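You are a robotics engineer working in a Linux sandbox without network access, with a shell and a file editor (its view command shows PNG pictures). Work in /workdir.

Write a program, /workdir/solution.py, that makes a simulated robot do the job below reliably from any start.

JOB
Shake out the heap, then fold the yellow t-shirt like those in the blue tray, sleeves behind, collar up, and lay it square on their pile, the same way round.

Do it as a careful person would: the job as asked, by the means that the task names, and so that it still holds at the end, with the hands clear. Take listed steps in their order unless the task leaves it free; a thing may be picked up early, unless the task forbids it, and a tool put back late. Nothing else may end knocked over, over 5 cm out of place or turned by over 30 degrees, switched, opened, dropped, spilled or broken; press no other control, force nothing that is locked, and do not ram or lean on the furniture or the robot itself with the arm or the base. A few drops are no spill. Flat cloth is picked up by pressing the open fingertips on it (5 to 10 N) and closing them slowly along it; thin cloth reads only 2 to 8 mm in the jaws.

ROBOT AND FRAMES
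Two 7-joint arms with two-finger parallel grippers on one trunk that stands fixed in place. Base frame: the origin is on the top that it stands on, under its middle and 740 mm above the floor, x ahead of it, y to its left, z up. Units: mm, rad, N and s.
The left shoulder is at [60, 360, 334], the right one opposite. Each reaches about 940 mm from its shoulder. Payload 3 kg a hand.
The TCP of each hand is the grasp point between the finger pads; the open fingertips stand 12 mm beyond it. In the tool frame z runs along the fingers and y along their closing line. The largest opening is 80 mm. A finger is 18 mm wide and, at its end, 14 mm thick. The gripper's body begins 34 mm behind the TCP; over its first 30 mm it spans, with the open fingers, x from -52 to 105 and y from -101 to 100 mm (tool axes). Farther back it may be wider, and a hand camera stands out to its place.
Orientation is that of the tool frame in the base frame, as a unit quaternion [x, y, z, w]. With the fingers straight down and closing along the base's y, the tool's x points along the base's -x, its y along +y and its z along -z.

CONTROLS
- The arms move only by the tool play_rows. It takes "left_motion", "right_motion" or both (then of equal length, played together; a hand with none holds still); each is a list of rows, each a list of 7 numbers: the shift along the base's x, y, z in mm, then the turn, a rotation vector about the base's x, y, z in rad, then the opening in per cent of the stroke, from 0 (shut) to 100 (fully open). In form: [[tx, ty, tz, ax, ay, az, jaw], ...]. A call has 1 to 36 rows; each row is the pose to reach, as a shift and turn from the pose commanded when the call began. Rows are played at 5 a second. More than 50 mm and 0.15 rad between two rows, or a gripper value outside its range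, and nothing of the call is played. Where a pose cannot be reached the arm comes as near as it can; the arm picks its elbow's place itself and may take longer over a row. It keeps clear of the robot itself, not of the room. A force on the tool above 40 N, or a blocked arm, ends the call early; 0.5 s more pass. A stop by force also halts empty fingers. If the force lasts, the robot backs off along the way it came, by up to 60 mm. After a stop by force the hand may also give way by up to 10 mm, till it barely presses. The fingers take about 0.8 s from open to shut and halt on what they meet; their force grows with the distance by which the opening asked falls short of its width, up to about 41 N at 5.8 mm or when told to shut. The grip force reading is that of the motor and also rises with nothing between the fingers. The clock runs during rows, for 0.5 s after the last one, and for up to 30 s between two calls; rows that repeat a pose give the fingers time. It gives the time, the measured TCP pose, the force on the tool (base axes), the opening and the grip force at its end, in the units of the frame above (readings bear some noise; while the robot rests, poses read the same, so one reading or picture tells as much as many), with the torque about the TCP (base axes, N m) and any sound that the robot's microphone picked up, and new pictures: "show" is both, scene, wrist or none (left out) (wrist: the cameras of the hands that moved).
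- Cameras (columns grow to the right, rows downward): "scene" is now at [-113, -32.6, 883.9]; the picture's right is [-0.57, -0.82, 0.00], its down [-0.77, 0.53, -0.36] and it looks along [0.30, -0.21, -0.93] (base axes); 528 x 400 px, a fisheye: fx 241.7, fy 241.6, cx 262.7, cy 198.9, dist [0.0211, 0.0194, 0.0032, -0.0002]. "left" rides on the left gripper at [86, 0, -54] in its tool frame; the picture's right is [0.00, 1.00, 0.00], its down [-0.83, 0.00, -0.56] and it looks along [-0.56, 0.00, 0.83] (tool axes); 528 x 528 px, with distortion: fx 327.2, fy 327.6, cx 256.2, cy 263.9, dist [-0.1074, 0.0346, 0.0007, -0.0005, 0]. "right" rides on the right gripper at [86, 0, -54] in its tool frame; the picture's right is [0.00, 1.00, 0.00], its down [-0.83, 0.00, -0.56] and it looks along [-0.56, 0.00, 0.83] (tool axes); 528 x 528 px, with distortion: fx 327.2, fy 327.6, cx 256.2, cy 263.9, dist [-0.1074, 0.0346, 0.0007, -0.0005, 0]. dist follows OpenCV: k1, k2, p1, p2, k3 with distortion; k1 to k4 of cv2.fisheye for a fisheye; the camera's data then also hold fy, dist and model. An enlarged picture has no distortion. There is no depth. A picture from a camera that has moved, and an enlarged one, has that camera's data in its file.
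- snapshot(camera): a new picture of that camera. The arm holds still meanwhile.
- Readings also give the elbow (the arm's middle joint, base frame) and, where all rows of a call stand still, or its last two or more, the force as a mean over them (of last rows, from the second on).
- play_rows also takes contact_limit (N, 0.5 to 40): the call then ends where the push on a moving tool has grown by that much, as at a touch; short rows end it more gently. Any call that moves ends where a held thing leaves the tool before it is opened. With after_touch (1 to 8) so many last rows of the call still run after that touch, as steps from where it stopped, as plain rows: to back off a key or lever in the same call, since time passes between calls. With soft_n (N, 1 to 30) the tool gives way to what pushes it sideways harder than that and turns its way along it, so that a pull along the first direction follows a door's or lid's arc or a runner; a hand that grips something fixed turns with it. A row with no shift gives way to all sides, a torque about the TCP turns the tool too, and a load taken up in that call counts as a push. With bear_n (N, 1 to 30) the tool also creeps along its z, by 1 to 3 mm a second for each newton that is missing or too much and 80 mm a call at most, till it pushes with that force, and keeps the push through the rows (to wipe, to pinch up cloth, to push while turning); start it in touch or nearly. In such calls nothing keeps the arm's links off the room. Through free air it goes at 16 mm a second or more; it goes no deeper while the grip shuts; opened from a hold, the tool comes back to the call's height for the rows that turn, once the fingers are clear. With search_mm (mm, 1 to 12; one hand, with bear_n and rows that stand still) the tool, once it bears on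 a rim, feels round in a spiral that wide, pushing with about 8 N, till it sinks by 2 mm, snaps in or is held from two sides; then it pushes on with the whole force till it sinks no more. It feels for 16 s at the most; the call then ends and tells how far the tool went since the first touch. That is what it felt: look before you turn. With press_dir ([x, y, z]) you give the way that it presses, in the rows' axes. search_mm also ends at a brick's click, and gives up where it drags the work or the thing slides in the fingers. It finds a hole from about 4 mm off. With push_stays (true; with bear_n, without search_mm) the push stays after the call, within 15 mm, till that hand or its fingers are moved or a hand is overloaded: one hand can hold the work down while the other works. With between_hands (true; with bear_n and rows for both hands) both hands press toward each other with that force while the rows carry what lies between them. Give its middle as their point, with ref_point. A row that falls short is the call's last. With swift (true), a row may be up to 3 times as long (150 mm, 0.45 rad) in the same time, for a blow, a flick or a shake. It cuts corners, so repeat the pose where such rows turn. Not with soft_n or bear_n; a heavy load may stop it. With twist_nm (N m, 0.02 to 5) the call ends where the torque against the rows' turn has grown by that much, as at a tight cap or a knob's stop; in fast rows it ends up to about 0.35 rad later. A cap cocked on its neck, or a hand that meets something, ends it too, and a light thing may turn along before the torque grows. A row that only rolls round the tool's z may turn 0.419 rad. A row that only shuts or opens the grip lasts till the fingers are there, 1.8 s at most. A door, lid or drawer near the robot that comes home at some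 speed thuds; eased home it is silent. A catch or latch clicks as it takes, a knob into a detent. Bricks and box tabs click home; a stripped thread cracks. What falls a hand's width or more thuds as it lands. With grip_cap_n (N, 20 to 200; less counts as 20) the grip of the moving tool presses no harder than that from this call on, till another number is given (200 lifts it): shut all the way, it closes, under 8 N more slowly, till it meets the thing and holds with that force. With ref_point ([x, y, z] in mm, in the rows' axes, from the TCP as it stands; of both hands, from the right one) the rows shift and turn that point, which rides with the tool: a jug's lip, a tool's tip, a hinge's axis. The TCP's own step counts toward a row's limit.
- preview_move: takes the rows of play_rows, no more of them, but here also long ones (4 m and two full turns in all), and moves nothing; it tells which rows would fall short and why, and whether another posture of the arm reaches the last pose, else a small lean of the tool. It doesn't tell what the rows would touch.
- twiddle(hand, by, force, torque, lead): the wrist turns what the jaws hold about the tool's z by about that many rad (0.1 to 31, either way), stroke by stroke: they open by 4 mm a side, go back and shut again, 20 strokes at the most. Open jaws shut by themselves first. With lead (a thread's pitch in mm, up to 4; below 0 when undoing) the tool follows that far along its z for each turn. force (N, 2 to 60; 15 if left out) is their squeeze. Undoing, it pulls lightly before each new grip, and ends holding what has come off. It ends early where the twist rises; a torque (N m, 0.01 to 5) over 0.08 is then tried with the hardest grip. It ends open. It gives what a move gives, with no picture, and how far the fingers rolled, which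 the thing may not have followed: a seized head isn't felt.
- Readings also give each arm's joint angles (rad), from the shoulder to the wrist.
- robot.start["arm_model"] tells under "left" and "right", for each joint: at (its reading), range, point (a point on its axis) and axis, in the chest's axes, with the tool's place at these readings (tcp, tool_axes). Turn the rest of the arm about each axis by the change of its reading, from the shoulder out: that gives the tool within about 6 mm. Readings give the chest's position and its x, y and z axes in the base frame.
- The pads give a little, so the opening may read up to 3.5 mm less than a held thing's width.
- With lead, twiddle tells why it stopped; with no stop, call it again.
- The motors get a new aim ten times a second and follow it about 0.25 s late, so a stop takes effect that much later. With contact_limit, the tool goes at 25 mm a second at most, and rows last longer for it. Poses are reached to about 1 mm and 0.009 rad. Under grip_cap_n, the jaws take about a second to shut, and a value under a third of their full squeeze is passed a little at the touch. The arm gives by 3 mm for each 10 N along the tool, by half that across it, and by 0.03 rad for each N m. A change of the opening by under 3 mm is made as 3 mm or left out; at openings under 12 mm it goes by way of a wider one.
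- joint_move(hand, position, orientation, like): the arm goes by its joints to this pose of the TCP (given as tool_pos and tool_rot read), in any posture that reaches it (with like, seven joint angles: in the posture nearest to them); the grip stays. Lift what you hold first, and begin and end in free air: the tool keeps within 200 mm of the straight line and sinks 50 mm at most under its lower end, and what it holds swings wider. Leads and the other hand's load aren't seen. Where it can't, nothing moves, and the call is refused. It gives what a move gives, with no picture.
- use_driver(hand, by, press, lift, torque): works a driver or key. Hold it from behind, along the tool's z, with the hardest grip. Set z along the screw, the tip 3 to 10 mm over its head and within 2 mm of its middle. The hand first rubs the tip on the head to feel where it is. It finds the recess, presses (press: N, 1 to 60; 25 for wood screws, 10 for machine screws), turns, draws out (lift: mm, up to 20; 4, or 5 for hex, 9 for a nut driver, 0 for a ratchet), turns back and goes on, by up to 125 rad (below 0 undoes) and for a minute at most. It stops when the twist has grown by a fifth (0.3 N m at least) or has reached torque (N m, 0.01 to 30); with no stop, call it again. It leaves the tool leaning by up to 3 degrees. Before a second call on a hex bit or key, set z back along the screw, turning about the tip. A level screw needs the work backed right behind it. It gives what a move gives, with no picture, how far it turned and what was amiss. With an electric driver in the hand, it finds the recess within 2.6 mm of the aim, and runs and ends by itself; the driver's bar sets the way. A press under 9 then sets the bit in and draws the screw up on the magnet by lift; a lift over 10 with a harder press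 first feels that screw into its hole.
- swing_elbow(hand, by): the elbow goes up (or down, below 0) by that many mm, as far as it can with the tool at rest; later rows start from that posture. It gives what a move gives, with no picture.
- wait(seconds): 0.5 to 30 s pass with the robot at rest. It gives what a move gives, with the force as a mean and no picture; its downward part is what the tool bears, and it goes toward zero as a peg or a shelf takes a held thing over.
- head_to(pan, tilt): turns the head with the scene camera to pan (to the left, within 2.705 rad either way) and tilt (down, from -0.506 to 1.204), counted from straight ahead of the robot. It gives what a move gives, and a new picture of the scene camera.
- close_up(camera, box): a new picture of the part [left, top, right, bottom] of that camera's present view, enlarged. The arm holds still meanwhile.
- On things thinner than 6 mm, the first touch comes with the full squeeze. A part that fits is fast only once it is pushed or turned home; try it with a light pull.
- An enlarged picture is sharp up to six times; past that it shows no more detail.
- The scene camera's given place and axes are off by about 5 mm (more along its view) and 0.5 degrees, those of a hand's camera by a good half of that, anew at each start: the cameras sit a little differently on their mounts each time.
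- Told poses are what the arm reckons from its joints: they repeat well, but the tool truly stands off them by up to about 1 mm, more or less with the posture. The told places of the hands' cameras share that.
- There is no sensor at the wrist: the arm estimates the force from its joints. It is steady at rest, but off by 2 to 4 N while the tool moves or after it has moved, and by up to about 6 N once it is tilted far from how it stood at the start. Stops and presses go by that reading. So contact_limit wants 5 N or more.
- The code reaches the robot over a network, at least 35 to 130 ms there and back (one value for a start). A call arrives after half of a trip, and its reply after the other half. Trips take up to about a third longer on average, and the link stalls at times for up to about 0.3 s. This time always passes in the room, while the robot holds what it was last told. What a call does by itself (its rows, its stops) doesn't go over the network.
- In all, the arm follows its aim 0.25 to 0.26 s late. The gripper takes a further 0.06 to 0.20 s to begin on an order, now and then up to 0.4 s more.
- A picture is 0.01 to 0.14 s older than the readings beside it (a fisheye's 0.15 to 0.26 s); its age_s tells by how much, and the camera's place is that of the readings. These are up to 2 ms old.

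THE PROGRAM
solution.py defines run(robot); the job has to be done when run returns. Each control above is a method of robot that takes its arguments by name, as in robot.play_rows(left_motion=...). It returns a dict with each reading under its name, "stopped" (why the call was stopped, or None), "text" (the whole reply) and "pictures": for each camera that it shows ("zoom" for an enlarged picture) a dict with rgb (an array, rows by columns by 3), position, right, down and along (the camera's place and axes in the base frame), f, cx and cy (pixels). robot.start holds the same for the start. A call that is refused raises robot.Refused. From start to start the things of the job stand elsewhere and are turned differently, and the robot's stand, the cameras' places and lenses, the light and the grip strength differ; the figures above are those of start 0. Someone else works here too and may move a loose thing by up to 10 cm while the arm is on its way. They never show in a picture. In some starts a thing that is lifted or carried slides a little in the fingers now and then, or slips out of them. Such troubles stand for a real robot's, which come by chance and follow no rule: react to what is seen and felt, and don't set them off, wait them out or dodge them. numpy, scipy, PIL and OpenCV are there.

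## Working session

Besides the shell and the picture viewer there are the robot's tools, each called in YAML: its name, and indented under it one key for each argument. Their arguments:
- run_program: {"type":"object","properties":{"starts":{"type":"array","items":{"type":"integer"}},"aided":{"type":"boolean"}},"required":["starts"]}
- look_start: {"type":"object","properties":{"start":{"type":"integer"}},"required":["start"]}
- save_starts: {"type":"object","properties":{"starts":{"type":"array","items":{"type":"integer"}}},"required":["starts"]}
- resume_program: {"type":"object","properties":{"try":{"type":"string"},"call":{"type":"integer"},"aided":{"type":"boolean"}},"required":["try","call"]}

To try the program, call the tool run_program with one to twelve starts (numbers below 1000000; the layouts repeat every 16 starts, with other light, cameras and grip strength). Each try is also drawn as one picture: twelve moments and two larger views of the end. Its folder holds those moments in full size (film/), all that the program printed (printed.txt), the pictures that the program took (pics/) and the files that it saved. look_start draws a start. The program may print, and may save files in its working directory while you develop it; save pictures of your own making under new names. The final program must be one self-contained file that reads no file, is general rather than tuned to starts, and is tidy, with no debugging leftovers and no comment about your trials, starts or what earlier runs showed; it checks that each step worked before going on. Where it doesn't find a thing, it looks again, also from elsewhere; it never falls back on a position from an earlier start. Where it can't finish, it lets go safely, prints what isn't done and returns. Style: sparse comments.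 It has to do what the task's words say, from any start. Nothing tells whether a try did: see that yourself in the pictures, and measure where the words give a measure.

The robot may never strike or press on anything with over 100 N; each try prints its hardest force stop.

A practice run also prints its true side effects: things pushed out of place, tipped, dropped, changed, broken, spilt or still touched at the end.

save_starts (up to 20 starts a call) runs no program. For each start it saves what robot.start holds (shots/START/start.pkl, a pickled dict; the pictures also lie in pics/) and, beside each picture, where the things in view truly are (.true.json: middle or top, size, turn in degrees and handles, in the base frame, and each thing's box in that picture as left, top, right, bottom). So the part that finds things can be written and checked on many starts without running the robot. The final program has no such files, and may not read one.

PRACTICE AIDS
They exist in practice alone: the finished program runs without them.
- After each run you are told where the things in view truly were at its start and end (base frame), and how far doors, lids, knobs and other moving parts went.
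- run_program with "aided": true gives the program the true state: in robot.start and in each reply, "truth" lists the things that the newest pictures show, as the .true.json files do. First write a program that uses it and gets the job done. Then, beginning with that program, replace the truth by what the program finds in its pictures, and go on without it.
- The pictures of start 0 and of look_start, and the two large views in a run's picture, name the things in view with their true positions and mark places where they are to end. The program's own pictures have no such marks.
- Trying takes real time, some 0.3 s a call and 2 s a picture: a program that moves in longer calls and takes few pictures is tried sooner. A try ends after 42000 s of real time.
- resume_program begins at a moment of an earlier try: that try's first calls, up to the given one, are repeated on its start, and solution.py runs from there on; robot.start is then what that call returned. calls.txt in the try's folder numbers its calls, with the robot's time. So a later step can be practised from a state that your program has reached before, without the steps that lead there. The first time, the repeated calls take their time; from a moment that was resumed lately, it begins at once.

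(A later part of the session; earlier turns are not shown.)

```bash
cd /workdir; sed -n 760,1074p src/c_job.py
```

```text
            self.frame, self.shirt_at = fit.frame, fit.frame.world(0, -SHIRT_LENGTH / 2)
            self.turn_over(fold, side * fit.frame.across, "half" if side > 0 else "strip")
        return bool(fold)

    def fold_second_side(self, blob):
        fit = ShirtFit(blob, [self.frame])
        u = fit.outline[:, 0]
        v = fit.outline[:, 1]  #DEV
        folded = u[(blob.normals @ fit.frame.across > 0.7) & (u > 0)] - self.pile_size[0] / 2
        intact = fit.shortfalls[SHIRT[:, 0] < 60].max()
        note("half", folded.min().round(), np.median(folded).round(), folded.max().round(), "intact", intact.round(), "v", v.min().round(), v.max().round(), fit.frame.origin.round() - self.frame.origin.round(), round(wrap(fit.frame.angle - self.frame.angle)))  #DEV
        if not len(folded) or np.median(folded) < -24 or folded.max() > 22 or intact > 28:
            draw("badhalf", blob, fit)  #DEV
            return False
        return self.fold_side(fit, -1, NEARLY)

    def neat(self, blob, size, wanted, slack):
        """Whether folded cloth is square and has the wanted size; each new beginning makes the test milder."""
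        ease = min(self.refolds, 3)
        return np.all(np.abs(size - wanted) < np.add(slack, 2 * ease)) and blob.area > (0.82 - 0.01 * ease) * size.prod()

    def fold_across(self, strip):
        """Fold the collar end over onto the hem end."""
        width, length = self.pile_size
        frame, size = strip.box(self.frame.angle)
        points = [strip.edge_from(frame.world(s * (width / 2 - 24), 0), frame.along) for s in (-1, 1)]
        note("strip", size.round(), round(strip.area / size.prod(), 2)); profile(strip, self.frame); draw("strip", strip, marks=points)  #DEV
        if not self.neat(strip, size, (width + 1, SHIRT_LENGTH + 8), (20, 26)):
            return False
        crease = frame.world(0, size[1] / 2 - length - 27) @ frame.along
        shirt, docks = Frame(frame.world(0, size[1] / 2), frame.angle)[None], self.docks()
        slides = {s: (cross_fold_cost(self.table, shirt, s) + docks.stacking_cost(parcel_from(shirt, s)))[0] for s in SLIDES}
        fold = self.get_set(self.folds(points, frame.along, [crease] * 2, [32] * 2, slides, width=42, over=1, thickness=7), NEARLY)
        if not fold:
            return self.draw_strip(strip, frame)
        self.shifts = 0
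        self.turn_over(fold, frame.along, "parcel")
        self.shirt_at = parcel_from(shirt[0], fold[-1]).origin
        return True

    def draw_strip(self, strip, frame):
        """Draw the strip along by its hem, so that its collar end comes within reach."""
        edges = share_out(*(strip.edge_from(frame.world(u, 0), -frame.along) for u in (-70, 70)))
        yaws = back_to_back(edges)
        pinch = Pinch(self.table, edges, -frame.along, yaws, over=8, tilt=8, thickness=7)
        choices = []
        for distance in (110, 80, 50):
            ends = {h: vec(grip - distance * frame.along, 26) for h, grip in pinch.grips.items()}
            pull = {h: [at(vec(pinch.grips[h], 30)), at(end, leaning(h, end, yaws[h], True, pinch.apart))] for h, end in ends.items()}
            if min(self.table.room(end[:2]) for end in ends.values()) > 25:
                choices.append((pinch.then(pull), pull))
        choice = self.get_set(choices, NEARLY)
        if choice:
            self.pinch(pinch)
            self.arms.move(choice[1], 30.0)
            self.release(40, -25 * frame.along)
        return bool(choice)

    # Stacking

    def stack(self, blob):
        """Lay the folded shirt on the pile, or first make one of the moves that bring both within reach of both hands."""
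        if not blob.shows_motif:
            return False
        parcel, size = blob.box(blob.motif_heading())
        self.porthole = parcel.local(blob.porthole())
        note("parcel", size.round(), round(blob.area / size.prod(), 2), self.porthole.round(), "at", parcel.origin.round(), round(wrap(parcel.angle)), len(blob.motif) * 4); draw("parcel", blob)  #DEV
        if not self.neat(blob, size, self.pile_size + [3, 2], (21, 25)) or np.any(np.abs(self.porthole - [0, -20]) > 21):
            return False
        self.hull_area = blob.hull() and blob.hull().area  #DEV
        docks = self.docks()
        costs = docks.costs_for(parcel[None])[:, 0]
        moves = [(costs[~docks.moved].min() - SLIDING * self.shifts**2, "lay", self.tray)]
        moves += [(costs[k], "slide", docks.frames[k]) for k in unlike_best(docks.frames, costs + 1e9 * ~docks.moved, 3)]
        moves += [(cost, "park", park) for cost, park in parking_places(self.table, docks, parcel)]
        moves = sorted(((cost + 3000 * sum(alike(place, f, 45) for f in self.failed), move, place) for cost, move, place in moves),
                       key=lambda move: move[0])
        note("plans", [(int(c), m, *f.origin.astype(int).tolist(), int(wrap(f.angle))) for c, m, f in moves[:4]])  #DEV
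        for _, move, place in (m for m in moves if m[0] < moves[0][0] + 12000):
            on_pile = self.tray.carried(Frame(self.pile.world(-self.porthole[0] / 2, -5), self.pile.angle), place)
            goal, level = (place, 0) if move == "park" else (on_pile, self.pile_top + 5)
            carries = self.carries(blob, parcel, size, goal, level)
            choice = move == "slide" and self.arms.pick(carries) or self.get_set(carries, 15.0 * self.misses)
            if not choice:
                continue
            note("move", move, place.origin.round(), round(wrap(place.angle)))  #DEV
            self.shifts += 1
            self.failed.append(place)
            if move == "slide":
                self.slide_tray(place)
            else:
                self.carry(choice, parcel, goal, level)
                self.shirt_at = goal.origin
            self.failed.pop()
            return True
        raise Setback("the folded shirt cannot be brought to the pile")

    def docks(self):
        return Docks(self.table, self.tray, self.tray_size)

    def carries(self, blob, parcel, size, goal, level):
        """Ways to lift the folded shirt by the corners of its fold and to lay it down, collar end first, at that height."""
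        depth = size[1] - BITE + 3
        passes = min(self.table.from_tray(parcel.towards(goal, share).world(0, 50 * share)) for share in np.linspace(0, 1, 9))
        high = depth + 30 + (self.pile_top + 20) * bool(level or passes < 130)
        u, v = parcel.local(blob.outline).T
        fold = u[v < 40 - size[1] / 2]
        middle, half = (fold.min() + fold.max()) / 2, max(np.ptp(fold) / 2 - CORNER, 70) - 4 * self.misses

        def way(grips, yaws, turn):
            end = Frame(goal.origin, parcel.angle + turn)
            marks = [(parcel, 0.08 * depth, 0.4 * depth), (parcel, 0.25 * depth, depth + 20)]
            for share in np.linspace(0, 1, 2 + int(abs(turn) / 20)):
                behind = 0.25 * depth + share * (0.75 * depth + 15)
                marks.append((Frame(parcel.towards(end, share).origin, parcel.angle + share * turn), behind, high))
            marks += [(end, depth - 15, level + depth + 5), (end, 0.45 * depth, level + 0.62 * depth + TIP), (end, 0, level + 40)]
            paths = {hand: [] for hand in HANDS}
            for hand, (frame, behind, z) in product(HANDS, marks):
                place = vec(frame.world(*parcel.local(grips[hand]) + [0, behind]), z)
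                yaw = yaws[hand] + frame.angle - parcel.angle
                paths[hand].append(at(place, leaning(hand, place, yaw, z < level + 100, 2 * half)))
            return paths

        choices = []
        for side in sorted((1, -1), key=lambda s: corner_cost(parcel, s, TAKING) + corner_cost(goal, s, LAYING)):
            corners = {h: blob.spot_near(parcel.world(middle + side * SIDE[h] * half, 45 - size[1] / 2), 10) for h in HANDS}
            edges = {h: blob.edge_from(corner, -parcel.along) for h, corner in corners.items()}
            before, after = (wrap(f.angle + 90 + 90 * side) for f in (parcel, goal))
            yaws = {h: before - 90 * SIDE[h] for h in HANDS}
            pinch = Pinch(self.table, edges, -parcel.along, yaws, BITE, 3, 18, 12)
            if max(abs(before), abs(after)) < 135:
                carry = partial(way, yaws=yaws, turn=after - before)
                choices.append((pinch.then(carry(pinch.grips)), pinch, carry))
        return choices

    def carry(self, choice, parcel, goal, level):
        arms, (_, pinch, way) = self.arms, choice
        paths = way(self.pinch(pinch))
        if min(map(arms.gap, HANDS)) < 4.5 - 0.5 * self.misses:
            self.release(BITE + 10, -BITE / 2 * parcel.along)
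            raise Setback("the hands did not get all layers of the folded shirt")
        for part, step, slack in ((slice(2), 35.0, DETOUR), (slice(2, -3), EASY, DETOUR), (slice(-3, None), 30.0, 15)):
            arms.move({h: paths[h][part] for h in HANDS}, step, slack)
            self.check_grip(*HANDS)
            peek(self, "carry", point=(arms.place("left") + arms.place("right")) * [.5, .5, 0.3], half=200) if step > 35 or step < 35 else 0  #DEV
        if level:
            self.stage, self.stackings = "stacked", self.stackings + 1
        ends = {h: paths[h][-1][:3] - vec((BITE / 2 - 2) * goal.along, 0) for h in HANDS}
        arms.move({h: [at(end, jaw=BITE + 10, rows=5), at(), at(end + 35 * UP, rows=2)] for h, end in ends.items()}, EASY)
        if level:
            self.pat({h: end + vec(4 * goal.along, 0) for h, end in ends.items()})
        arms.move({h: [at(end + 40 * UP, rows=2), at(end + off_the_feet(ends) + 90 * UP)] for h, end in ends.items()}, EASY)

    def pat(self, spots):
        """Press out the kinks that the fingers left in the fold."""
        with suppress(Setback):
            self.arms.move({h: [at(spot + 35 * UP, jaw=10, rows=3), at(spot, rows=3)] for h, spot in spots.items()}, EASY)
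            self.arms.move({h: [at(spot - 14 * UP, rows=3), at(rows=3)] for h, spot in spots.items()}, SLOW, contact_limit=9)
        note("pat", [(self.arms.place(h)[2], self.arms.state[h + "_ft_force"][2]) for h in HANDS])  #DEV

    def slide_tray(self, goal):
        """Take the tray by its rim and slide it to another place, or as far towards it as one grip allows."""
        arms, choices = self.arms, []
        grips = sorted(rim_grips(self.tray, self.tray_size, goal), key=lambda option: option[0])
        for count, (_, hand, way) in [*product((9, 7), grips[:3]), *product((5, 3), grips[:5])]:
            path = [at(vec(f.origin, drop_to_tips((0, 30, 0), 0) + 5), (f.angle, 30, 0)) for f in way[:count]]
            down = [at(path[0][:3] + 130 * UP, path[0][3:6], 20), at(path[0][:3] + 20 * UP)]
            choices.append(({hand: down + path, OTHER[hand]: [self.waiting(OTHER[hand])]}, hand))
        choice = self.get_set(choices)
        if choice is None:
            raise Setback("the tray's rim is out of reach")
        paths, hand = choice
        note("slide tray", hand, paths[hand][2][:4].round(), paths[hand][-1][:4].round(), _S["pile"])  #DEV
        arms.move({hand: paths[hand][1:2]}, BRISK)
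        arms.move({hand: paths[hand][2:3]}, SLOW, contact_limit=12)
        arms.move({hand: [at(jaw=0), at()]}, EASY)
        note("rim", arms.gap(hand))  #DEV
        if not arms.holds(hand):
            raise Setback("the tray's rim was missed")
        grip, self.slid = Frame(arms.aim[hand][:2], arms.aim[hand][3]), True
        try:
            arms.move({hand: paths[hand][3:]}, 25.0)
        finally:
            self.place_tray(grip.carried(self.tray, Frame(arms.aim[hand][:2], arms.aim[hand][3])))
        note("rim", arms.gap(hand)); peek(self, "tray", point=vec(goal.origin, 20), half=250)  #DEV
        arms.move({hand: [at(jaw=16), at(), at(paths[hand][-1][:3] + 40 * UP, rows=2), at(paths[hand][-1][:3] + 130 * UP)]}, EASY)

    def bring_tray(self, goal):
        """Slide the tray to a place, and see that it stands there."""
        for attempt in range(6):
            self.follow_tray()
            note("tray off", goal.local(self.tray.origin).round(), round(wrap(self.tray.angle - goal.angle), 1), _S["pile"])  #DEV
            if alike(self.tray, goal, 14 + 4 * min(attempt + 2 * self.misses, 5)):
                return
            self.slide_tray(goal)
        raise Setback("the tray could not be slid to its place")

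    def make_room(self):
        """Have the tray stand where it leaves room for the open shirt; tells whether it had to be moved."""
        goal = self.aside[-1] if self.aside else self.home
        if alike(self.tray, goal, 40):
            return False
        for stage in self.aside[:-1] if alike(self.tray, self.home, 40) else ():
            self.slide_tray(stage)
        self.bring_tray(goal)
        if self.aside:
            self.table.open_annex(self.top_view())
            note("annex", self.table.annex); keep("scene", self.scene)  #DEV
        return True

    def lies_square(self):
        """Whether the pile has grown by a shirt that lies within its edges, the same way round."""
        blob = self.follow_tray()
        height = self.motif_height(blob) if blob.shows_motif else self.pile_top
        note("final height", height, truth_final()); draw("final", blob, marks=[self.pile.world(u * 94, v * 114) for u in (1, -1) for v in (1, -1)])  #DEV
        if height is None and self.misses < 2:
            raise Setback("the pile could not be measured")
        if height is not None and not 8 < height - self.pile_top < 60:
            return False
        outline = self.pile.local(blob.view.lifted(blob.outline, self.pile_top + 25))
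        beyond = np.array([-outline.min(0), outline.max(0)]) - self.pile_size / 2
        off = self.pile.local(blob.view.lifted(blob.porthole(), self.pile_top + 35)) - self.porthole * [0.5, 1] - [0, 6]
        skew = wrap(blob.motif_heading() - self.pile.angle)
        note("FINAL beyond", beyond.round().tolist(), "off", off.round(), "skew", round(skew), "hull", blob.hull() and blob.hull().area, self.hull_area)  #DEV
        edges = np.all(np.abs(beyond) < 18 + 2 * self.stackings) and np.all(np.abs(beyond.sum(0) - 3) < 25)
        return edges and np.all(np.abs(off) < 22) and abs(skew) < 11

    def check_stack(self):
        if not alike(self.tray, self.home, 14):
            self.bring_tray(self.home)
        square = self.lies_square()
        self.shirt_at = self.spot_shirt(self.overview())
        peek(self, "final", point=vec(self.pile.origin, 40), half=170); note("square", square); square or final_hook(self)  #DEV
        if self.shirt_at is not None:
            self.stage, self.lays = "loose", ["fold"]
        else:
            self.stage = "done" if square else "askew"

    def take_off(self):
        print("Taking the shirt off the pile again: it does not lie square.")
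        self.make_room()
        self.shake_out(self.press_up(vec(self.pile.origin, self.pile_top + 70), 62))

    # The whole job

    def let_go(self):
        """Put down whatever is held, on the free top, and lift the hands clear."""
        arms = self.arms
        holding = [h for h in HANDS if arms.holds(h) and arms.place(h)[2] > 150]
        try:
            if holding:
                holder, other = holding[0], OTHER[holding[0]]
                arms.move({other: [at(jaw=80)]})
                arms.move({other: [self.waiting(other)]})
                spot, yaw = self.table.roomiest(holder), -60 * SIDE[holder]
                arms.move({holder: [at(vec(spot, 560), (yaw, -20, 0)), at(vec(spot, 110), (yaw, 0, 0))]}, BRISK)
        except Setback as why:
            print("Could not put the shirt down:", why)
        for step in (lambda h: at(arms.place(h) + 4 * UP, jaw=50), lambda h: at(vec(arms.place(h)[:2], max(arms.place(h)[2], 120)))):
            for hand in HANDS:
                with suppress(Setback):
                    arms.move({hand: [step(hand)]}, EASY)
        with suppress(Setback):
            self.stand_by()
        self.shirt_at = None

    def advance(self):
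        """Look at the shirt and take the next step; one that is not as the last step should have left it is opened up again."""
        if self.table is None:
            self.survey()
        if self.stage == "stacked":
            return self.check_stack()
        if self.stage == "askew":
            return self.take_off()
        if self.stage != "parcel":
            self.make_room()
        elif (pile := self.follow_tray()).shows_motif:
            self.note_pile(pile)
        blob = self.see_shirt(*{"parcel": (450, 12), "strip": (620, 6)}.get(self.stage, ()))
        step = {"half": self.fold_second_side, "strip": self.fold_across, "parcel": self.stack}.get(self.stage)
        if step and not (self.misses < 3 and step(blob)):
            note("REJECTED", self.stage); rejected_hook(self)  #DEV
            print("Opening the shirt up again: it cannot be finished as it lies.")
            self.stage, self.lays, self.refolds, step = "loose", ["fold"], self.refolds + 1, None
        if not step and not self.make_room():
            self.open_up(blob)

    def goes_on(self):
        return self.stage != "done" and self.misses < 8 and self.arms.state["clock"] < LATEST.get(self.stage, TIME_LIMIT)

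    def give_up(self):
        problem = "does not lie square" if self.stage in ("askew", "stacked") else "is not folded"
        print(f"Not done: the shirt {problem} on the pile.")
        try:
            if self.home and not alike(self.tray, self.home, 14):
                self.bring_tray(self.home)
        except Setback as why:
            print("Not done: the tray is not back in its place;", why)
        self.let_go()


def run(robot):
    job = Job(robot)
    while job.goes_on():
        try:
            job.advance()
            job.misses = 0
        except (Setback, ValueError) as why:
            print("Trying again:", why)
            isinstance(why, ValueError) and note(traceback.format_exc())  #DEV
            note("SETBACK", why); setback_hook(job)  #DEV
            job.misses += 1
            job.let_go()
    if job.stage != "done":
        job.give_up()
```

```bash
cd /workdir; cat src/b_move.py
```

```text
FAST, BRISK, EASY, SLOW = 115.0, 70.0, 45.0, 14.0  # mm a row
FINGERS_DOWN = Rotation.from_quat([0, 1, 0, 0])
TIP, FINGER = 12.0, 14.0
UPPER_ARM, FOREARM = 327.0, 393.0
DETOUR, NEARLY = 65.0, 42.0  # how far an arm may fall short of a pose on its way, and in a plan where none is better
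# Balls (x, y, z, radius) that fill the hand and wrist, in the tool frame.
HAND_BALLS = np.array([(0, 0, -10, 28), (0, 68, -70, 38), (0, -68, -70, 38), (0, 0, -70, 42),
                       (80, 0, -70, 35), (0, 0, -150, 50), (0, 0, -220, 54)], float)


def at(place=None, turn=None, jaw=None, rows=1):
    """A waypoint: TCP place, (yaw, pitch, roll) from fingers down, opening in mm. What is left out stays."""
    blank = [np.nan] * 3
    return vec(blank if place is None else place, blank if turn is None else turn, np.nan if jaw is None else jaw, rows)


def rotation(turn):
    return Rotation.from_euler("ZYX", turn, degrees=True) * FINGERS_DOWN


def drop_to_tips(turn, opening):
    """How far the lowest corner of the fingertips lies below the TCP."""
    corners = [(x, y * (opening / 2 + FINGER), TIP) for x in (-9, 9) for y in (-1, 1)]
    return -rotation(turn).apply(corners)[:, 2].min()


def tilted(turn, towards, degrees):
    """That turn, rolled so that the fingers point that much towards a side."""
    return vec(turn[:2], degrees * np.sign(left_of(direction(turn[0])) @ towards))


def balls(poses):
    return poses[:, None, :3] + np.einsum("nij,bj->nbi", rotation(poses[:, 3:6]).as_matrix(), HAND_BALLS[:, :3])


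def radius(hand, place):
    return np.linalg.norm(place[..., :2] - SHOULDER[hand], axis=-1)


def azimuth(hand, place):
    return heading(place[..., :2] - SHOULDER[hand])


def easy_yaw(hand, place):
    """The yaw that leaves the last joint in the middle of its range."""
    return azimuth(hand, place) - 45 * SIDE[hand]


def wrist_strain(hand, place, lean):
    """How far the wrist is out of easy range or too straight, or the elbow behind its base, at an outward lean."""
    a = np.radians(lean)
    out = radius(hand, place) - 207 * np.sin(a) - 88 * np.cos(a)
    up = place[..., 2] + 207 * np.cos(a) - 88 * np.sin(a) - 333
    span = np.hypot(out, up)
    bend = np.arccos(np.clip((UPPER_ARM**2 + span**2 - FOREARM**2) / (2 * UPPER_ARM * span), -1, 1))
    elbow_out, elbow_up = (UPPER_ARM * f(np.arctan2(up, out) + bend) for f in (np.cos, np.sin))
    wrist = np.degrees(np.arctan2(up - elbow_up, out - elbow_out)) + 78 - lean
    return (np.maximum(span - 680, 0) + np.maximum(250 - span, 0) + np.maximum(-40 - elbow_out, 0)
            + 0.5 * np.maximum(14 - wrist, 0))


def leaning(hand, place, yaw, level=False, apart=np.inf):
    """The turn with that yaw, leant no more than reach needs, and away from a hand that far ahead of it.

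    Level keeps both fingertips at one height and the camera off the table.
    """
    leans = np.arange(-30.0, 46, 2)
    lean = np.radians(leans[np.argmin(wrist_strain(hand, place, leans) + 0.05 * np.abs(leans))])
    ahead, aside = np.sin(lean) * direction(azimuth(hand, place) - yaw)
    roll = np.degrees(np.arcsin(aside))
    pitch = min(-np.degrees(np.arctan2(ahead, np.cos(lean))), max((apart - 205) / 5, -14))
    return vec(yaw, max(pitch, -16), np.clip(roll, -5, 5)) if level else vec(yaw, pitch, roll)


def off_the_feet(places):
    """The common shift that gives hands at these places room to rise beside their own arm's foot."""
    return vec(sum(unit(place[:2] - SHOULDER[hand]) * max(340 - radius(hand, place), 0) for hand, place in places.items()), 0)


def leaving(places, sweep=None):
    """The way of both opened hands off the cloth, sweeping their fingers out of it first."""
    start = np.zeros(3) if sweep is None else vec(sweep, 0)
    outward = off_the_feet({hand: place + start for hand, place in places.items()})
    steps = [(start, 3)] * (sweep is not None) + [(start + 20 * UP, 1), (start + outward + 75 * UP, 1)]
    return {hand: [at(place + step, rows=rows) for step, rows in steps] for hand, place in places.items()}


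def lack(value, least):
    return np.maximum(least - value, 0)**2


def reach_cost(hand, place, z=0.0):
    """Some hundreds where a place at about that height is awkward to reach, over ten thousand where it cannot be."""
    r = radius(hand, place)
    arm, post = unit(place - SHOULDER[hand]), POST - SHOULDER[hand]
    past_post = np.linalg.norm(post - np.clip(arm @ post, 0, r)[..., None] * arm, axis=-1)
    near = sum(weight * lack(r - 0.2 * z, least) for weight, least in ((0.03, 430), (0.3, 325), (3, 260)))
    return near + 2 * lack(past_post, 190) + lack(radius(OTHER[hand], place), 280) + 3 * lack(-r, -760)


def pair_cost(left, right, z=0.0):
    """Grows as two hands get out of easy reach or into the way of each other's arm."""
    apart = np.linalg.norm(left - right, axis=-1)
    lean = unit(left - right) * np.clip(0.6 * (205 - apart), 0, 40)[..., None]
    cost = reach_cost("left", left + lean, z) + reach_cost("right", right - lean, z)
    for hand, own, other in (("left", left, right), ("right", right, left)):
        arm = unit(own - SHOULDER[hand])
        aside = -SIDE[hand] * np.sum((other - own) * left_of(arm), -1)
        needed = np.clip(0.55 * (radius(hand, own) + 0.5 * z - 0.9 * apart - 394), 20, 0.4 * apart + 60)
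        cost = cost + 3 * lack(aside, needed) * (np.sum((other - own) * arm, -1) < 0)
    return cost


def back_to_back(places):
    """Yaws that point the cameras away from each other, the jaws closing across the line between the hands."""
    yaw = wrap(heading(places["left"][:2] - places["right"][:2]) - 90)
    return {"left": yaw - 90, "right": yaw + 90}


def joined(*parts):
    return {hand: [waypoint for part in parts for waypoint in part[hand]] for hand in parts[0]}


class Pinch:
    """At edge points, the inner finger rests on the cloth while the outer one, tilted down to the table, sweeps the edge in."""

    def __init__(self, table, edges, outward, yaws, width=36, over=3, tilt=4, thickness=4):
        self.again = lambda k: Pinch(table, edges, outward, yaws, width + 6 * k, over - 7 * k, tilt / (1 + k), thickness)
        self.approach, self.sweep, self.grips = {}, {}, {}
        self.apart = np.linalg.norm(edges["left"] - edges["right"]) if len(edges) == 2 else np.inf
        across = outward * np.cos(np.radians(tilt))
        clear = max(thickness - (width + FINGER) * np.sin(np.radians(tilt)), 0) + 2
        for hand, edge in edges.items():
            turn = tilted(leaning(hand, vec(edge, TIP), yaws[hand], True, self.apart), -outward, tilt)
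            tip = rotation(turn).apply([0, 0, TIP])[:2]
            room = min(table.inside(edge) - FINGER - 6, max(table.from_tray(edge + FINGER * outward) - 10, -25))
            grip = self.grips[hand] = edge + min(over, room) * outward - width * across
            start, end = (vec(grip + gap / 2 * across - tip, drop_to_tips(turn, gap) + clear) for gap in (width, 1.5 * thickness))
            hover = vec(start[:2], np.interp(radius(hand, start), (350, 450), (72, 110))) + off_the_feet(edges)
            self.approach[hand] = [at(hover, turn, width), at(start + 25 * UP), at(start, rows=2)]
            self.sweep[hand] = [at(rows=3), at(end, jaw=1.5 * thickness, rows=5)]

    def then(self, *paths):
        return joined(self.approach, self.sweep, *paths)


class ForceStop(Setback):
    """The robot ended a move early."""


class Arms:
    def __init__(self, robot):
        self.robot, self.state = robot, robot.start
        self.aim = {hand: vec(np.zeros(6), min(self.gap(hand), 80)) for hand in HANDS}
        for hand in HANDS:
            self.reset(hand)

    def reset(self, hand):
        """Aim at where the hand is, with the angles told in the way nearest to the last aim."""
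        yaw, pitch, roll = (self.turn(hand) * FINGERS_DOWN.inv()).as_euler("ZYX", degrees=True)
        last = self.aim[hand][3:6]
        change = min((wrap(turn - last) for turn in ((yaw, pitch, roll), (yaw + 180, 180 - pitch, roll + 180))), key=np.linalg.norm)
        self.aim[hand] = vec(self.place(hand), last + change, self.aim[hand][6])

    def place(self, hand):
        return np.array(self.state[hand + "_tool_pos"], float)

    def turn(self, hand):
        return Rotation.from_quat(self.state[hand + "_tool_rot"])

    def gap(self, hand):
        return self.state[hand + "_finger_gap"]

    def holds(self, hand):
        return self.aim[hand][6] == 0 and self.gap(hand) > 0.6

    def call(self, name, **arguments):
        try:
            reply = getattr(self.robot, name)(**arguments)
        except self.robot.Refused as refusal:
            raise Setback(f"{name} was refused: {refusal}") from refusal
        if "left_tool_pos" in reply:
            self.state = reply
        return reply

    def picture(self, camera):
        picture = self.call("snapshot", camera=camera)["pictures"][camera]
        return dict(picture, last_row=350) if camera in HANDS else picture

    def enlarged(self, scene, point, half):
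        """A close-up of the scene camera around a point."""
        middle = project(scene, point[None])[0]
        reach = np.clip(half * scene["f"] / np.linalg.norm(point - scene["position"]), 30, 190)
        rows, columns = scene["rgb"].shape[:2]
        middle = np.clip(middle, reach, [columns - reach, rows - reach])
        box = [int(b) for b in (*(middle - reach), *(middle + reach))]
        return self.call("close_up", camera="scene", box=box)["pictures"]["zoom"]

    def plan(self, paths, step):
        """One pose a row for each hand, the hands passing their waypoints together."""
        poses = {hand: self.aim[hand][None] for hand in paths}
        for k in range(max(map(len, paths.values()))):
            lines, rows = {}, 1
            for hand, path in paths.items():
                start, waypoint = poses[hand][-1], path[k] if k < len(path) else at()
                line = np.linspace(start, np.where(np.isnan(waypoint[:7]), start, waypoint[:7]), 121)
                r = radius(hand, line)
                least = np.minimum(min(r[0], r[-1]), np.interp(line[:, 2], (150, 400), (345, 440)))
                line[:, :2] += unit(line[:, :2] - SHOULDER[hand]) * np.maximum(least - r, 0)[:, None]
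                change = 120 * np.diff(line, axis=0)
                rows = max(rows, waypoint[7], np.linalg.norm(change[:, :3], axis=1).max() / step,
                           np.linalg.norm(change[0, 3:6]) / (6.8 * max(1, step / EASY)))
                lines[hand] = line
            picks = np.linspace(0, 120, int(np.ceil(rows - 1e-6)) + 1)[1:]
            for hand, line in lines.items():
                poses[hand] = np.vstack([poses[hand], np.array([np.interp(picks, range(121), c) for c in line.T]).T])
        return {hand: p[1:] for hand, p in poses.items()}

    def rows(self, poses):
        return {hand + "_motion": np.c_[p[:, :3] - self.place(hand),
                                        (rotation(p[:, 3:6]) * self.turn(hand).inv()).as_rotvec(),
                                        np.clip(p[:, 6] / 0.8, 0, 100)].tolist() for hand, p in poses.items()}

    def hand_gap(self, poses):
        left, right = (balls(poses.get(hand, self.aim[hand][None])) for hand in HANDS)
        sizes = HAND_BALLS[:, 3]
        return np.min(np.linalg.norm(left[:, :, None] - right[:, None], axis=-1) - sizes[:, None] - sizes)

    def shortfall(self, paths):
        """Roughly how far the arms would fall short on these paths."""
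        paths = {hand: [vec(waypoint[:7], 1) for waypoint in path] for hand, path in paths.items()}
        for step in (EASY, BRISK, 100.0, 140.0):
            poses = self.plan(paths, step)
            if len(next(iter(poses.values()))) <= 36:
                break
        try:
            text = self.call("preview_move", **{name: rows[:36] for name, rows in self.rows(poses).items()})["text"]
        except Setback:
            return np.inf
        misses = re.findall(r"fall short: row ([\d, ]+).*?short by ([\d.]+) mm and ([\d.]+) rad", text)
        sizes = [12 * rows.count(",") + float(mm) + 150 * float(rad) + 1 for rows, mm, rad in misses]
        return 0.0 if "every row is in reach" in text else max(sizes, default=np.inf)

    def pick(self, choices, slack=0.0):
        """The first of some (paths, ...) that the arms can follow, or else the best within the slack."""
        least, best = slack, None
        for choice in choices:
            miss = self.shortfall(choice[0])
            if not miss:
                note("pick", [c is choice for c in choices].index(True), "of", len(choices))  #DEV
                return choice
            if miss < least:
                least, best = miss, choice
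        note("pick NONE of", len(choices), least, best is not None)  #DEV
        return best

    def jump(self, hand, pose):
        """Go to a pose by the joints, ending with the elbow up; tells whether the arm could."""
        base, wrist = SIDE[hand] * np.radians([-azimuth(hand, pose), pose[3] - azimuth(hand, pose)])
        try:
            reply = self.call("joint_move", hand=hand, position=pose[:3].tolist(), orientation=rotation(pose[3:6]).as_quat().tolist(),
                              like=[float(q) for q in (base, 0.1, 0, 2.2, 0, 0.9, wrist)])
        except Setback:
            return False
        self.aim[hand] = vec(pose[:6], self.aim[hand][6])
        if reply["stopped"]:
            self.reset(hand)
        return not reply["stopped"]

    def untwist(self, drift=0.35):
        """Over many moves the upper arms drift round; turn them back."""
        for hand in HANDS:
            if abs(self.state[hand + "_joint angles"][2]) > drift and self.place(hand)[2] > 90:
                self.jump(hand, self.aim[hand])

    def travel(self, poses):
        """Take empty hands through free air; arms that get stuck on the way go on by their joints."""
        try:
            self.move({hand: [pose] for hand, pose in poses.items()})
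        except Setback:
            stuck = [hand for hand in sorted(poses, key=lambda h: -self.place(h)[2]) if not self.jump(hand, poses[hand])]
            note("JUMPED", stuck)  #DEV
            if not all(self.jump(hand, poses[hand]) for hand in stuck):
                raise
        self.untwist()

    def move(self, paths, step=FAST, slack=22.0, **options):
        """Follow waypoints; the last has to be reached within the slack."""
        poses = self.plan(paths, step)
        if self.hand_gap(poses) < min(5, self.hand_gap({}) - 1):
            return self.move_in_turn(paths, step)
        if step > EASY:
            options["swift"] = True
        shortfalls = 0
        while len(next(iter(poses.values()))):
            turned = np.max([np.abs(p[:, 3:6] - self.aim[hand][3:6]).sum(1) for hand, p in poses.items()], 0)
            count = min(36, int(np.argmax(np.r_[turned, 999] > 170)))
            played, miss = self.play({hand: p[:count] for hand, p in poses.items()}, options)
            poses = {hand: p[played:] for hand, p in poses.items()}
            shortfalls += played < count
            if miss > (DETOUR if len(next(iter(poses.values()))) else slack) or shortfalls > 9:
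                raise Setback("a pose was out of reach")
            if played < count:
                poses = self.plan({hand: [vec(pose, 1) for pose in p] for hand, p in poses.items()}, step)

    def move_in_turn(self, paths, step):
        clear = [hand for hand in paths if self.hand_gap(self.plan({hand: paths[hand]}, step)) > 5]
        if len(paths) < 2 or not clear or any(map(self.holds, HANDS)):
            raise Setback("the hands would meet")
        for hand in (clear[0], OTHER[clear[0]]):
            self.move({hand: paths[hand]}, step)

    def play(self, poses, options):
        """Play rows; tells how many were played and by how much the last of them fell short."""
        reply = self.call("play_rows", **self.rows(poses), **options)
        poses = {hand: np.vstack([self.aim[hand], p]) for hand, p in poses.items()}
        miss = np.max([np.linalg.norm(p[:, :3] - self.place(hand), axis=1)
                       + 100 * (rotation(p[:, 3:6]) * self.turn(hand).inv()).magnitude() for hand, p in poses.items()], 0)
        last, short = len(miss) - 1, re.search(r"out of reach.*?row (\d+)", reply["text"])
        if reply["stopped"]:
            last -= np.argmin(miss[::-1])
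        elif short:
            last = min(int(short[1]), last)
        for hand, p in poses.items():
            self.aim[hand] = vec(self.place(hand), p[last, 3:]) if reply["stopped"] or short or miss[last] > 15 else p[last]
            twist = (rotation(p[last, 3:6]) * self.turn(hand).inv()).magnitude()
            if twist > (0.025 if short else 0.04) and abs(abs(p[last, 4]) - 90) > 15:
                self.reset(hand)
        if reply["stopped"] and "(arm near" not in reply["stopped"]:  # an arm that only lagged behind may go on
            raise ForceStop(reply["stopped"])
        return last, miss[last]
```

```bash
cd /workdir; cat src/a_see.py
```

```text
"""Shake out the yellow t-shirt, fold it and lay it on the pile in the blue tray."""
import re
from contextlib import suppress
from functools import partial
from itertools import permutations, product

import cv2
import numpy as np
from scipy.ndimage import binary_fill_holes, gaussian_filter1d, maximum_filter1d
from scipy.spatial import cKDTree
from scipy.spatial.transform import Rotation

HANDS = ("left", "right")
OTHER = {"left": "right", "right": "left"}
SIDE = {"left": 1.0, "right": -1.0}
SHOULDER = {"left": np.array([60.0, 360.0]), "right": np.array([60.0, -360.0])}
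POST = np.array([30.0, 0.0])
UP = np.array([0.0, 0.0, 1.0])

# Half of the flat shirt's outline: across from the middle, and along from the collar's top.
HALF_SHIRT = np.array([(0, -6), (40, -5), (52, 0), (62, -10), (136, -41), (197, -69), (250, -105),
                       (202, -188), (161, -180), (161, -426), (0, -426)], float)
SHIRT_LENGTH = 426.0
RIM = 12.0
SEAM = 96.0  # the top ends about this far short of the tray's middle


class Setback(Exception):
    """A step did not work; the job is taken up again from what is seen."""


def vec(*parts):
    return np.hstack(parts).astype(float)


def unit(v):
    return v / (np.linalg.norm(v, axis=-1, keepdims=True) + 1e-9)


def heading(v):
    return np.degrees(np.arctan2(v[..., 1], v[..., 0]))


def direction(degrees):
    a = np.radians(degrees)
    return np.stack([np.cos(a), np.sin(a)], -1)


def left_of(v):
    return np.stack([-v[..., 1], v[..., 0]], -1)


def wrap(degrees):
    return (degrees + 180) % 360 - 180


def resample(polygon, step):
    """Evenly spaced points of a closed outline, anticlockwise, with their outward normals."""
    if np.sum(left_of(polygon) * np.roll(polygon, -1, 0)) < 0:
        polygon = polygon[::-1]
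    closed = np.vstack([polygon, polygon[:1]])
    run = np.r_[0, np.cumsum(np.linalg.norm(np.diff(closed, axis=0), axis=1))]
    at = np.linspace(0, run[-1], max(8, int(run[-1] / step)), endpoint=False)
    points = np.stack([np.interp(at, run, closed[:, k]) for k in (0, 1)], 1)
    smooth = gaussian_filter1d(points, 5 / step, axis=0, mode="wrap")
    return points, -left_of(unit(np.roll(smooth, -1, 0) - np.roll(smooth, 1, 0)))


class Frame:
    """A place on the table with a collar direction; arrays give many frames at once."""

    def __init__(self, origin, angle):
        self.origin, self.angle = np.asarray(origin, float), angle
        self.along = direction(angle)
        self.across = -left_of(self.along)

    def __getitem__(self, index):
        return Frame(self.origin[index], np.asarray(self.angle)[index])

    def world(self, u, v):
        return self.origin + u * self.across + v * self.along

    def local(self, points):
        offset = points - self.origin
        return np.stack([np.sum(offset * self.across, -1), np.sum(offset * self.along, -1)], -1)

    def gap(self, points, size):
        """How far points lie outside a rectangle of that size round the origin; inside, below zero."""
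        beyond = np.abs(self.local(points)) - np.divide(size, 2)
        return np.linalg.norm(np.maximum(beyond, 0), axis=-1) + np.minimum(beyond.max(-1), 0)

    def towards(self, other, share):
        return Frame(self.origin + share * (other.origin - self.origin), self.angle + share * wrap(other.angle - self.angle))

    def carried(self, frame, to):
        """Where a frame ends that rides along as this one moves to another."""
        return Frame(to.world(*self.local(frame.origin)), frame.angle + to.angle - self.angle)


def project(picture, points):
    """Pixels of base-frame points; those that the camera cannot see come out negative."""
    axes = np.array([picture["right"], picture["down"], picture["along"]], float)
    x, y, z = np.moveaxis((points - np.asarray(picture["position"], float)) @ axes.T, -1, 0)
    k = picture.get("dist")
    if picture.get("model") == "fisheye":
        r = np.hypot(x, y) + 1e-9
        t = np.arctan2(r, z)
        scale = t * (1 + t**2 * (k[0] + t**2 * (k[1] + t**2 * (k[2] + t**2 * k[3])))) / r
        u, v, seen = x * scale, y * scale, t < 1.15
    else:
        u, v = x / np.maximum(z, 1.0), y / np.maximum(z, 1.0)
        r2 = np.minimum(u * u + v * v, 3.0)
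        seen = (z > 1) & (r2 < 2.2)
        if k is not None and len(k):
            radial = 1 + r2 * (k[0] + r2 * (k[1] + r2 * k[4]))
            u, v = (u * radial + 2 * k[2] * u * v + k[3] * (r2 + 2 * u * u),
                    v * radial + k[2] * (r2 + 2 * v * v) + 2 * k[3] * u * v)
    pixels = np.stack([u * picture["f"] + picture["cx"], v * picture.get("fy", picture["f"]) + picture["cy"]], -1)
    pixels[~seen] = -1e4
    return pixels


class View:
    """A picture redrawn to scale on a plane, with the colours that matter picked out."""

    def __init__(self, picture, origin, axes, low, high, res):
        self.picture, self.origin, self.axes = picture, np.asarray(origin, float), np.asarray(axes, float)
        self.low, self.res = np.asarray(low, float), res
        grid = np.stack(np.meshgrid(*(np.arange(a, b, res) for a, b in zip(low, high))), -1)
        pixels = project(picture, self.origin + grid @ self.axes).astype(np.float32)
        rows, columns = picture["rgb"].shape[:2]
        self.seen = np.all((pixels >= 0) & (pixels <= [columns - 1, picture.get("last_row", rows - 1)]), -1)
        smooth = cv2.GaussianBlur(np.asarray(picture["rgb"], np.float32), (0, 0), 0.8)
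        self.rgb = cv2.remap(smooth, pixels[..., 0], pixels[..., 1], cv2.INTER_LINEAR) + 4
        r, g, b = np.moveaxis(self.rgb, -1, 0)
        self.yellow = self.seen & (b < 0.585 * g) & (r > 0.93 * g) & (r < 1.6 * g) & (g > 22)
        self.blue = self.seen & (b > 1.35 * r) & (g > 1.3 * r)
        self.red = self.seen & (r > 1.9 * g) & (r > 45)
        self.navy = self.seen & (b > 1.17 * g) & (g < 1.3 * r) & (b > r)

    @classmethod
    def level(cls, picture, centre, half, z=3.0, res=2.0):
        return cls(picture, z * UP, np.eye(3)[:2], np.subtract(centre, half), np.add(centre, half), res)

    @classmethod
    def upright(cls, picture, foot, sideways, half, bottom, top, res=2.0):
        return cls(picture, vec(foot[:2], 0), [vec(sideways, 0), UP], (-half, bottom), (half, top), res)

    def points(self, mask):
        return self.low + self.res * np.argwhere(mask)[:, ::-1]

    def grid(self):
        return self.points(np.ones_like(self.seen)).reshape(*self.seen.shape, 2)

    def lifted(self, points, z):
        """Where points of a level view lie if they are truly at that height."""
        eye = np.asarray(self.picture["position"], float)
        return eye[:2] + (points - eye[:2]) * (eye[2] - z) / (eye[2] - self.origin[2])

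    def blobs(self, mask, least, bridge=6.0):
        """Connected parts of a mask with at least that area, holes filled, largest first."""
        size = 2 * int(round(bridge / self.res / 2)) + 1
        mask = cv2.morphologyEx(mask.astype(np.uint8), cv2.MORPH_OPEN, np.ones((2, 2), np.uint8))
        mask = cv2.morphologyEx(mask, cv2.MORPH_CLOSE, cv2.getStructuringElement(cv2.MORPH_ELLIPSE, (size, size)))
        _, labels, stats, _ = cv2.connectedComponentsWithStats(mask)
        areas = stats[1:, cv2.CC_STAT_AREA] * self.res**2
        return [Blob(self, binary_fill_holes(labels == k + 1)) for k in np.argsort(-areas) if areas[k] >= least]

    def cloths(self, least=5000, within=True):
        near = cv2.dilate(self.yellow.astype(np.uint8), np.ones((int(50 / self.res),) * 2, np.uint8)) > 0
        return self.blobs((self.yellow | (self.red | self.navy) & near) & within, least)


class Blob:
    def __init__(self, view, mask):
        self.view, self.mask = view, mask
        self.points = view.points(mask)
        self.centre = self.points.mean(0)
        self.area = len(self.points) * view.res**2
        contour = max(cv2.findContours(mask.astype(np.uint8), cv2.RETR_EXTERNAL, cv2.CHAIN_APPROX_NONE)[0], key=len)
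        self.outline, self.normals = resample(view.low + view.res * contour[:, 0].astype(float), 3.0)
        rim = cv2.dilate(mask.astype(np.uint8), np.ones((5, 5), np.uint8)) > 0
        self.whole = view.seen[rim].all() and not (rim[[0, -1]].any() or rim[:, [0, -1]].any())
        self.motif = view.points(mask & (view.red | view.navy))
        self.shows_motif = len(self.motif) * view.res**2 > 150

    def holds(self, points):
        column, row = np.moveaxis(np.round((points - self.view.low) / self.view.res).astype(int), -1, 0)
        rows, columns = self.mask.shape
        return self.mask[row.clip(0, rows - 1), column.clip(0, columns - 1)]

    def hull(self):
        """The dark body of the motif, told from the cloth round it under any light."""
        _, g, b = np.moveaxis(self.view.rgb, -1, 0)
        parts = self.view.blobs((self.depth() > 6) & (b > 0.97 * g) & (g < 0.8 * np.median(g[self.mask])) & ~self.view.red, 300)
        return parts[0] if parts else None

    def porthole(self):
        """The middle of the pale spot in the motif, or of all the motif where there is none."""
        _, g, b = np.moveaxis(self.view.rgb, -1, 0)
        hull, size = self.hull(), int(16 / self.view.res)
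        near = hull is not None and cv2.dilate(hull.mask.astype(np.uint8), np.ones((size, size), np.uint8)) > 0
        pale = self.view.blobs(near & (self.depth() > 15) & (b > 0.72 * g) & (g > np.median(g[self.mask])), 40)
        return pale[0].centre if pale else self.motif.mean(0)

    def motif_heading(self):
        """Which way the motif points: along its length, to the end with the pale spot."""
        hull = self.hull()
        points = hull.points if hull else self.motif
        axis = np.linalg.eigh(np.cov(points.T))[1][:, 1]
        return heading(axis * np.sign(axis @ (self.porthole() - self.motif.mean(0)) + 1e-9))

    def depth(self):
        return cv2.distanceTransform(self.mask.astype(np.uint8), cv2.DIST_L2, 5) * self.view.res

    def spot_near(self, point, inset):
        """The spot nearest to a point that lies that far inside."""
        depth = self.depth()
        spots = self.view.points(depth >= min(inset, depth.max()))
        return spots[np.argmin(np.linalg.norm(spots - point, axis=1))]

    def edge_from(self, spot, outward):
        line = spot + np.arange(0.0, 300)[:, None] * outward
        return line[np.argmin(self.holds(line))]

    def box(self, collar=None):
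        return rectangle(self.outline, collar)


def rectangle(points, collar=None):
    """Frame and size (across, along) of the tightest rectangle, headed most nearly that way."""
    centre, size, angle = cv2.minAreaRect(points.astype(np.float32))
    if collar is None:
        collar = angle if size[0] > size[1] else angle + 90
    turns = int(round(wrap(collar - angle) / 90))
    return Frame(centre, angle + 90 * turns), np.array(size if turns % 2 else size[::-1])


def straight_edges(blob):
    """Pairs of corners with a fairly straight border between them, as (unlikeness to the hem, corner, corner)."""
    outline, n = blob.outline, len(blob.outline)
    bend = wrap(heading(np.roll(outline, -10, 0) - outline) - heading(outline - np.roll(outline, 10, 0)))
    corners = np.flatnonzero((bend > 42) & (bend == maximum_filter1d(bend, 15, mode="wrap")))
    edges = []
    for a, b in permutations(corners, 2):
        chord = outline[b] - outline[a]
        length, inward = np.linalg.norm(chord), left_of(unit(chord))
        off = (outline[a] - outline[np.arange(a, b + n * (b < a)) % n]) @ inward
        if 200 < length < 390 and off.max() < 45 and off.min() > -75:
            sides = [unit(outline[(k + 40 * way) % n] - outline[(k + 5 * way) % n]) @ inward for k, way in ((a, -1), (b, 1))]
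            skew = np.degrees(np.arccos(np.clip(sides, -1, 1)))
            cost = ((length - 308) / 30)**2 + (off.max() / 14)**2 + (off.min() / 30)**2
            cost += np.sum(np.minimum((skew / 22)**2, 2) + np.maximum(70 - bend[[a, b]], 0) / 12)
            edges.append((cost, outline[a], outline[b]))
    return sorted(edges, key=lambda edge: edge[0])


SHIRT, SHIRT_NORMALS = resample(np.vstack([HALF_SHIRT, HALF_SHIRT[-2:0:-1] * [-1, 1]]), 9.0)
# How much it matters for the folding that the cloth reaches each point of the outline.
SHIRT_WEIGHTS = np.select([np.abs(SHIRT[:, 0]) < 100, np.abs(SHIRT[:, 0]) > 166, SHIRT[:, 1] > -200, SHIRT[:, 1] < -385],
                          [np.where(SHIRT[:, 1] > -200, 1.0, 0.7), 0.0, 0.45, 0.4], 0.8)
YOKE = (np.abs(SHIRT[:, 0]) < 165) & (SHIRT[:, 1] > -80)


class ShirtFit:
    """The flat shirt's outline, slid from the best of some guessed frames onto the borders of a blob."""

    def __init__(self, blob, guesses, weights=0.25 + SHIRT_WEIGHTS, sigmas=(24, 18, 14, 12, 10, 9, 8, 8)):
        self.blob = blob
        outline, tree = blob.outline, cKDTree(blob.outline)
        origin, angle = np.array([g.origin for g in guesses]), np.array([g.angle for g in guesses])
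        for sigma in sigmas:
            frames = Frame(origin[:, None], angle[:, None])
            points = frames.world(SHIRT[:, :1], SHIRT[:, 1:])
            facing = frames.world(SHIRT_NORMALS[:, :1], SHIRT_NORMALS[:, 1:]) - frames.origin
            distance, nearest = tree.query(points)
            normal = blob.normals[nearest]
            close = np.exp(-0.5 * (distance / sigma)**2) * (np.sum(facing * normal, -1) > 0.6)
            lever = np.sum(left_of(points - frames.origin) * normal, -1) / 200
            rows = np.concatenate([normal, lever[..., None]], -1)
            miss = np.sum((outline[nearest] - points) * normal, -1)
            system = np.einsum("sp,spi,spj->sij", close * weights, rows, rows) + 0.3 * np.eye(3)
            step = np.linalg.solve(system, np.einsum("sp,spi->si", close * weights * miss, rows)[..., None])[..., 0]
            origin, angle = origin + step[:, :2], angle + np.degrees(step[:, 2] / 200)
        best = np.argmax(close @ weights)
        self.frame = Frame(origin[best], angle[best])
        self.outline = self.frame.local(outline)
        self.match, self.yoke_match = close[best] @ weights / weights.sum(), close[best, YOKE].mean()
        self.shortfalls = distance[best] * ~blob.holds(points[best]) * SHIRT_WEIGHTS
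        self.sleeves = min(np.max(side * self.outline[:, 0]) for side in (1, -1))

    @classmethod
    def whole(cls, blob, edges):
        box, _ = blob.box()
        middles = [Frame(box.origin, box.angle + turn) for turn in range(0, 360, 90)]
        hems = [Frame((a + b) / 2, heading(b - a) + 90) for _, a, b in edges[:3]]
        return cls(blob, [Frame(f.world(0, SHIRT_LENGTH * (0.5 if f in middles else 1)), f.angle) for f in middles + hems])

    @classmethod
    def yoke(cls, blob):
        """The fit of collar and shoulders alone, tried all round the blob."""
        angles = heading(np.roll(blob.outline, -35, 0) - np.roll(blob.outline, 35, 0)) - 90
        guesses = [Frame(point + 6 * direction(angle), angle) for point, angle in zip(blob.outline[::5], angles[::5])]
        return cls(blob, guesses, np.where(YOKE, 1.0, 0.3) * (SHIRT[:, 1] > -230), (16, 12, 10, 8, 7, 6, 5, 5))

    def edge_near(self, u, v):
        return self.blob.outline[np.argmin(np.linalg.norm(self.outline - [u, v], axis=1))]


def table_edge(view, region, angle, offsets):
    """The nearest long, sharp, straight border of the wood in a region, as (outward, offset); it faces about that way."""
    grid = view.grid()
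    logs = np.log(cv2.GaussianBlur(view.rgb, (0, 0), 0.8))
    tone = np.dstack([logs[..., 0] - logs[..., 1], logs[..., 2] - logs[..., 1], 0.35 * logs[..., 1]])
    things = cv2.dilate((view.yellow | view.blue | ~view.seen).astype(np.uint8), np.ones((9, 9), np.uint8)) > 0
    sample = ~things & (np.abs(grid[..., 0] - 290) < 140) & (np.abs(grid[..., 1]) < 170)
    wood = region & ~things & (np.linalg.norm(tone[..., :2] - np.median(tone[sample][:, :2], 0), axis=-1) < 0.1)
    layers, run = np.dstack([tone, wood]).astype(np.float32), np.arange(-800.0, 800, 8)
    for contrast in (0.05, 0.035, 0.025):
        outwards, score = direction(angle + np.arange(-7, 7.1, 1)), []
        for outward in outwards:
            where = (offsets[:, None, None] * outward + run[:, None] * left_of(outward) - view.low) / view.res
            band = cv2.remap(layers, *np.moveaxis(where.astype(np.float32), -1, 0), cv2.INTER_LINEAR)
            wooden = band[:-6, :, 3] > 0.9
            sharp = np.sum(wooden & (np.linalg.norm((band[2:-4] - band[6:])[..., :3], axis=-1) > contrast), 1)
            score.append(sharp * (sharp > 0.55 * (wooden.sum(1) + 8)))
        found = np.flatnonzero(np.max(score, 0) >= 22)
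        if len(found):
            near = np.array(score)[:, found[0]:found[0] + 10]
            turn, offset = np.unravel_index(np.argmax(near), near.shape)
            return outwards[turn], offsets[found[0] + offset + 4]
    return None


class Table:
    """The free part of the top: inside its edges, clear of the tray and of the robot's own feet.

    The tray stands at the top's end, partly on an annex; that is used only once the tray has made way.
    """

    def __init__(self, view, tray, tray_size):
        self.tray, self.tray_size, self.annex = tray, tray_size, None
        towards = tray.across * np.sign(tray.across @ (tray.origin - POST))
        grid = view.grid()
        before_tray = (grid[..., 0] > 140) & ((grid - tray.origin) @ towards < -SEAM)
        self.far_edge = table_edge(view, before_tray, wrap(2 * tray.angle) / 2, np.arange(330.0, 850, 4))
        if self.far_edge:
            towards = left_of(self.far_edge[0]) * np.sign(left_of(self.far_edge[0]) @ towards)
        self.seam = Frame(tray.origin - SEAM * towards, heading(towards))

    def open_annex(self, view=None):
        """Count in the place where the tray stood and, given a view of it, what is seen of the top beyond."""
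        self.annex = self.tray_size[1] / 2 + 110, SEAM + self.tray_size[0] / 2
        if view:
            start = self.seam.origin @ self.seam.along + self.annex[1] - 36
            alongside = np.abs(self.seam.local(view.grid())[..., 0]) < 190
            end = table_edge(view, alongside, self.seam.angle, start + np.arange(0.0, 140, 4))
            if end:
                self.annex = self.annex[0], end[1] - self.seam.origin @ end[0]

    def inside(self, points):
        across, beyond = np.moveaxis(self.seam.local(points), -1, 0)
        inside = np.maximum(-beyond, np.minimum(self.annex[0] - np.abs(across), self.annex[1] - beyond)) if self.annex else -beyond
        return np.minimum(inside, self.far_edge[1] - points @ self.far_edge[0]) if self.far_edge else inside

    @staticmethod
    def from_robot(points):
        gaps = [np.linalg.norm(points - foot, axis=-1) - 105 for foot in SHOULDER.values()]
        return np.min(gaps + [np.linalg.norm(points - POST, axis=-1) - 65, points[..., 0] - 40], 0)

    def room(self, points):
        """How far points lie inside the free part."""
        return np.min([self.inside(points), self.from_robot(points), self.from_tray(points)], 0)

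    def roomiest(self, hand):
        spots = np.mgrid[280:560:20, -240:241:20].reshape(2, -1).T.astype(float)
        near = np.abs(np.linalg.norm(spots - SHOULDER[hand], axis=1) - 500)
        return spots[np.argmax(np.minimum(self.room(spots), 220) - 0.3 * near - 0.2 * np.abs(spots[:, 1]))]

    def from_tray(self, points):
        return self.tray.gap(points, self.tray_size)

    def crowding(self, points):
        """Grows as a hand at these points comes near to the pile."""
        return 0.6 * np.maximum(95 - self.from_tray(points), 0)**2


def find_piles(view):
    """Yellow cloth with a blue rim round it, the best rimmed first."""
    near_blue = cv2.dilate(view.blue.astype(np.uint8), np.ones((int(44 / view.res),) * 2, np.uint8))
    rim = Blob(view, near_blue > 0) if near_blue.any() else None
    piles = []
    parts = view.blobs(view.blue, 600, bridge=44)
    for part in parts[:3]:
        points = np.vstack([other.points for other in parts if np.linalg.norm(other.centre - part.centre) < 320])
        centre, size, angle = cv2.minAreaRect(points.astype(np.float32))
        inside = np.all(np.abs(Frame(centre, angle + 90).local(view.grid())) < np.array(size) / 2 + 30, -1)
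        piles += [(rim.holds(cloth.outline).mean(), cloth) for cloth in view.cloths(12000, inside)[:1]]
    return [cloth for rimmed, cloth in sorted(piles, key=lambda p: -p[0] * p[1].area) if rimmed > 0.25]


def find_tray(pile, collar):
    """Frame and size of the tray under a pile."""
    view = View.level(pile.view.picture, pile.centre, (240, 240), RIM, 1.0)
    parts = view.blobs(view.blue, 300)
    if not parts:
        raise Setback("the tray's rim was not made out")
    return rectangle(np.vstack([part.outline for part in parts]), collar)


def collar_frame(blob):
    """Frame and size of a folded shirt that lies face up: its motif is at the end away from the collar."""
    frame, size = blob.box()
    if blob.shows_motif and frame.local(blob.motif)[:, 1].mean() > 0:
        frame = Frame(frame.origin, frame.angle + 180)
    return frame, size
```

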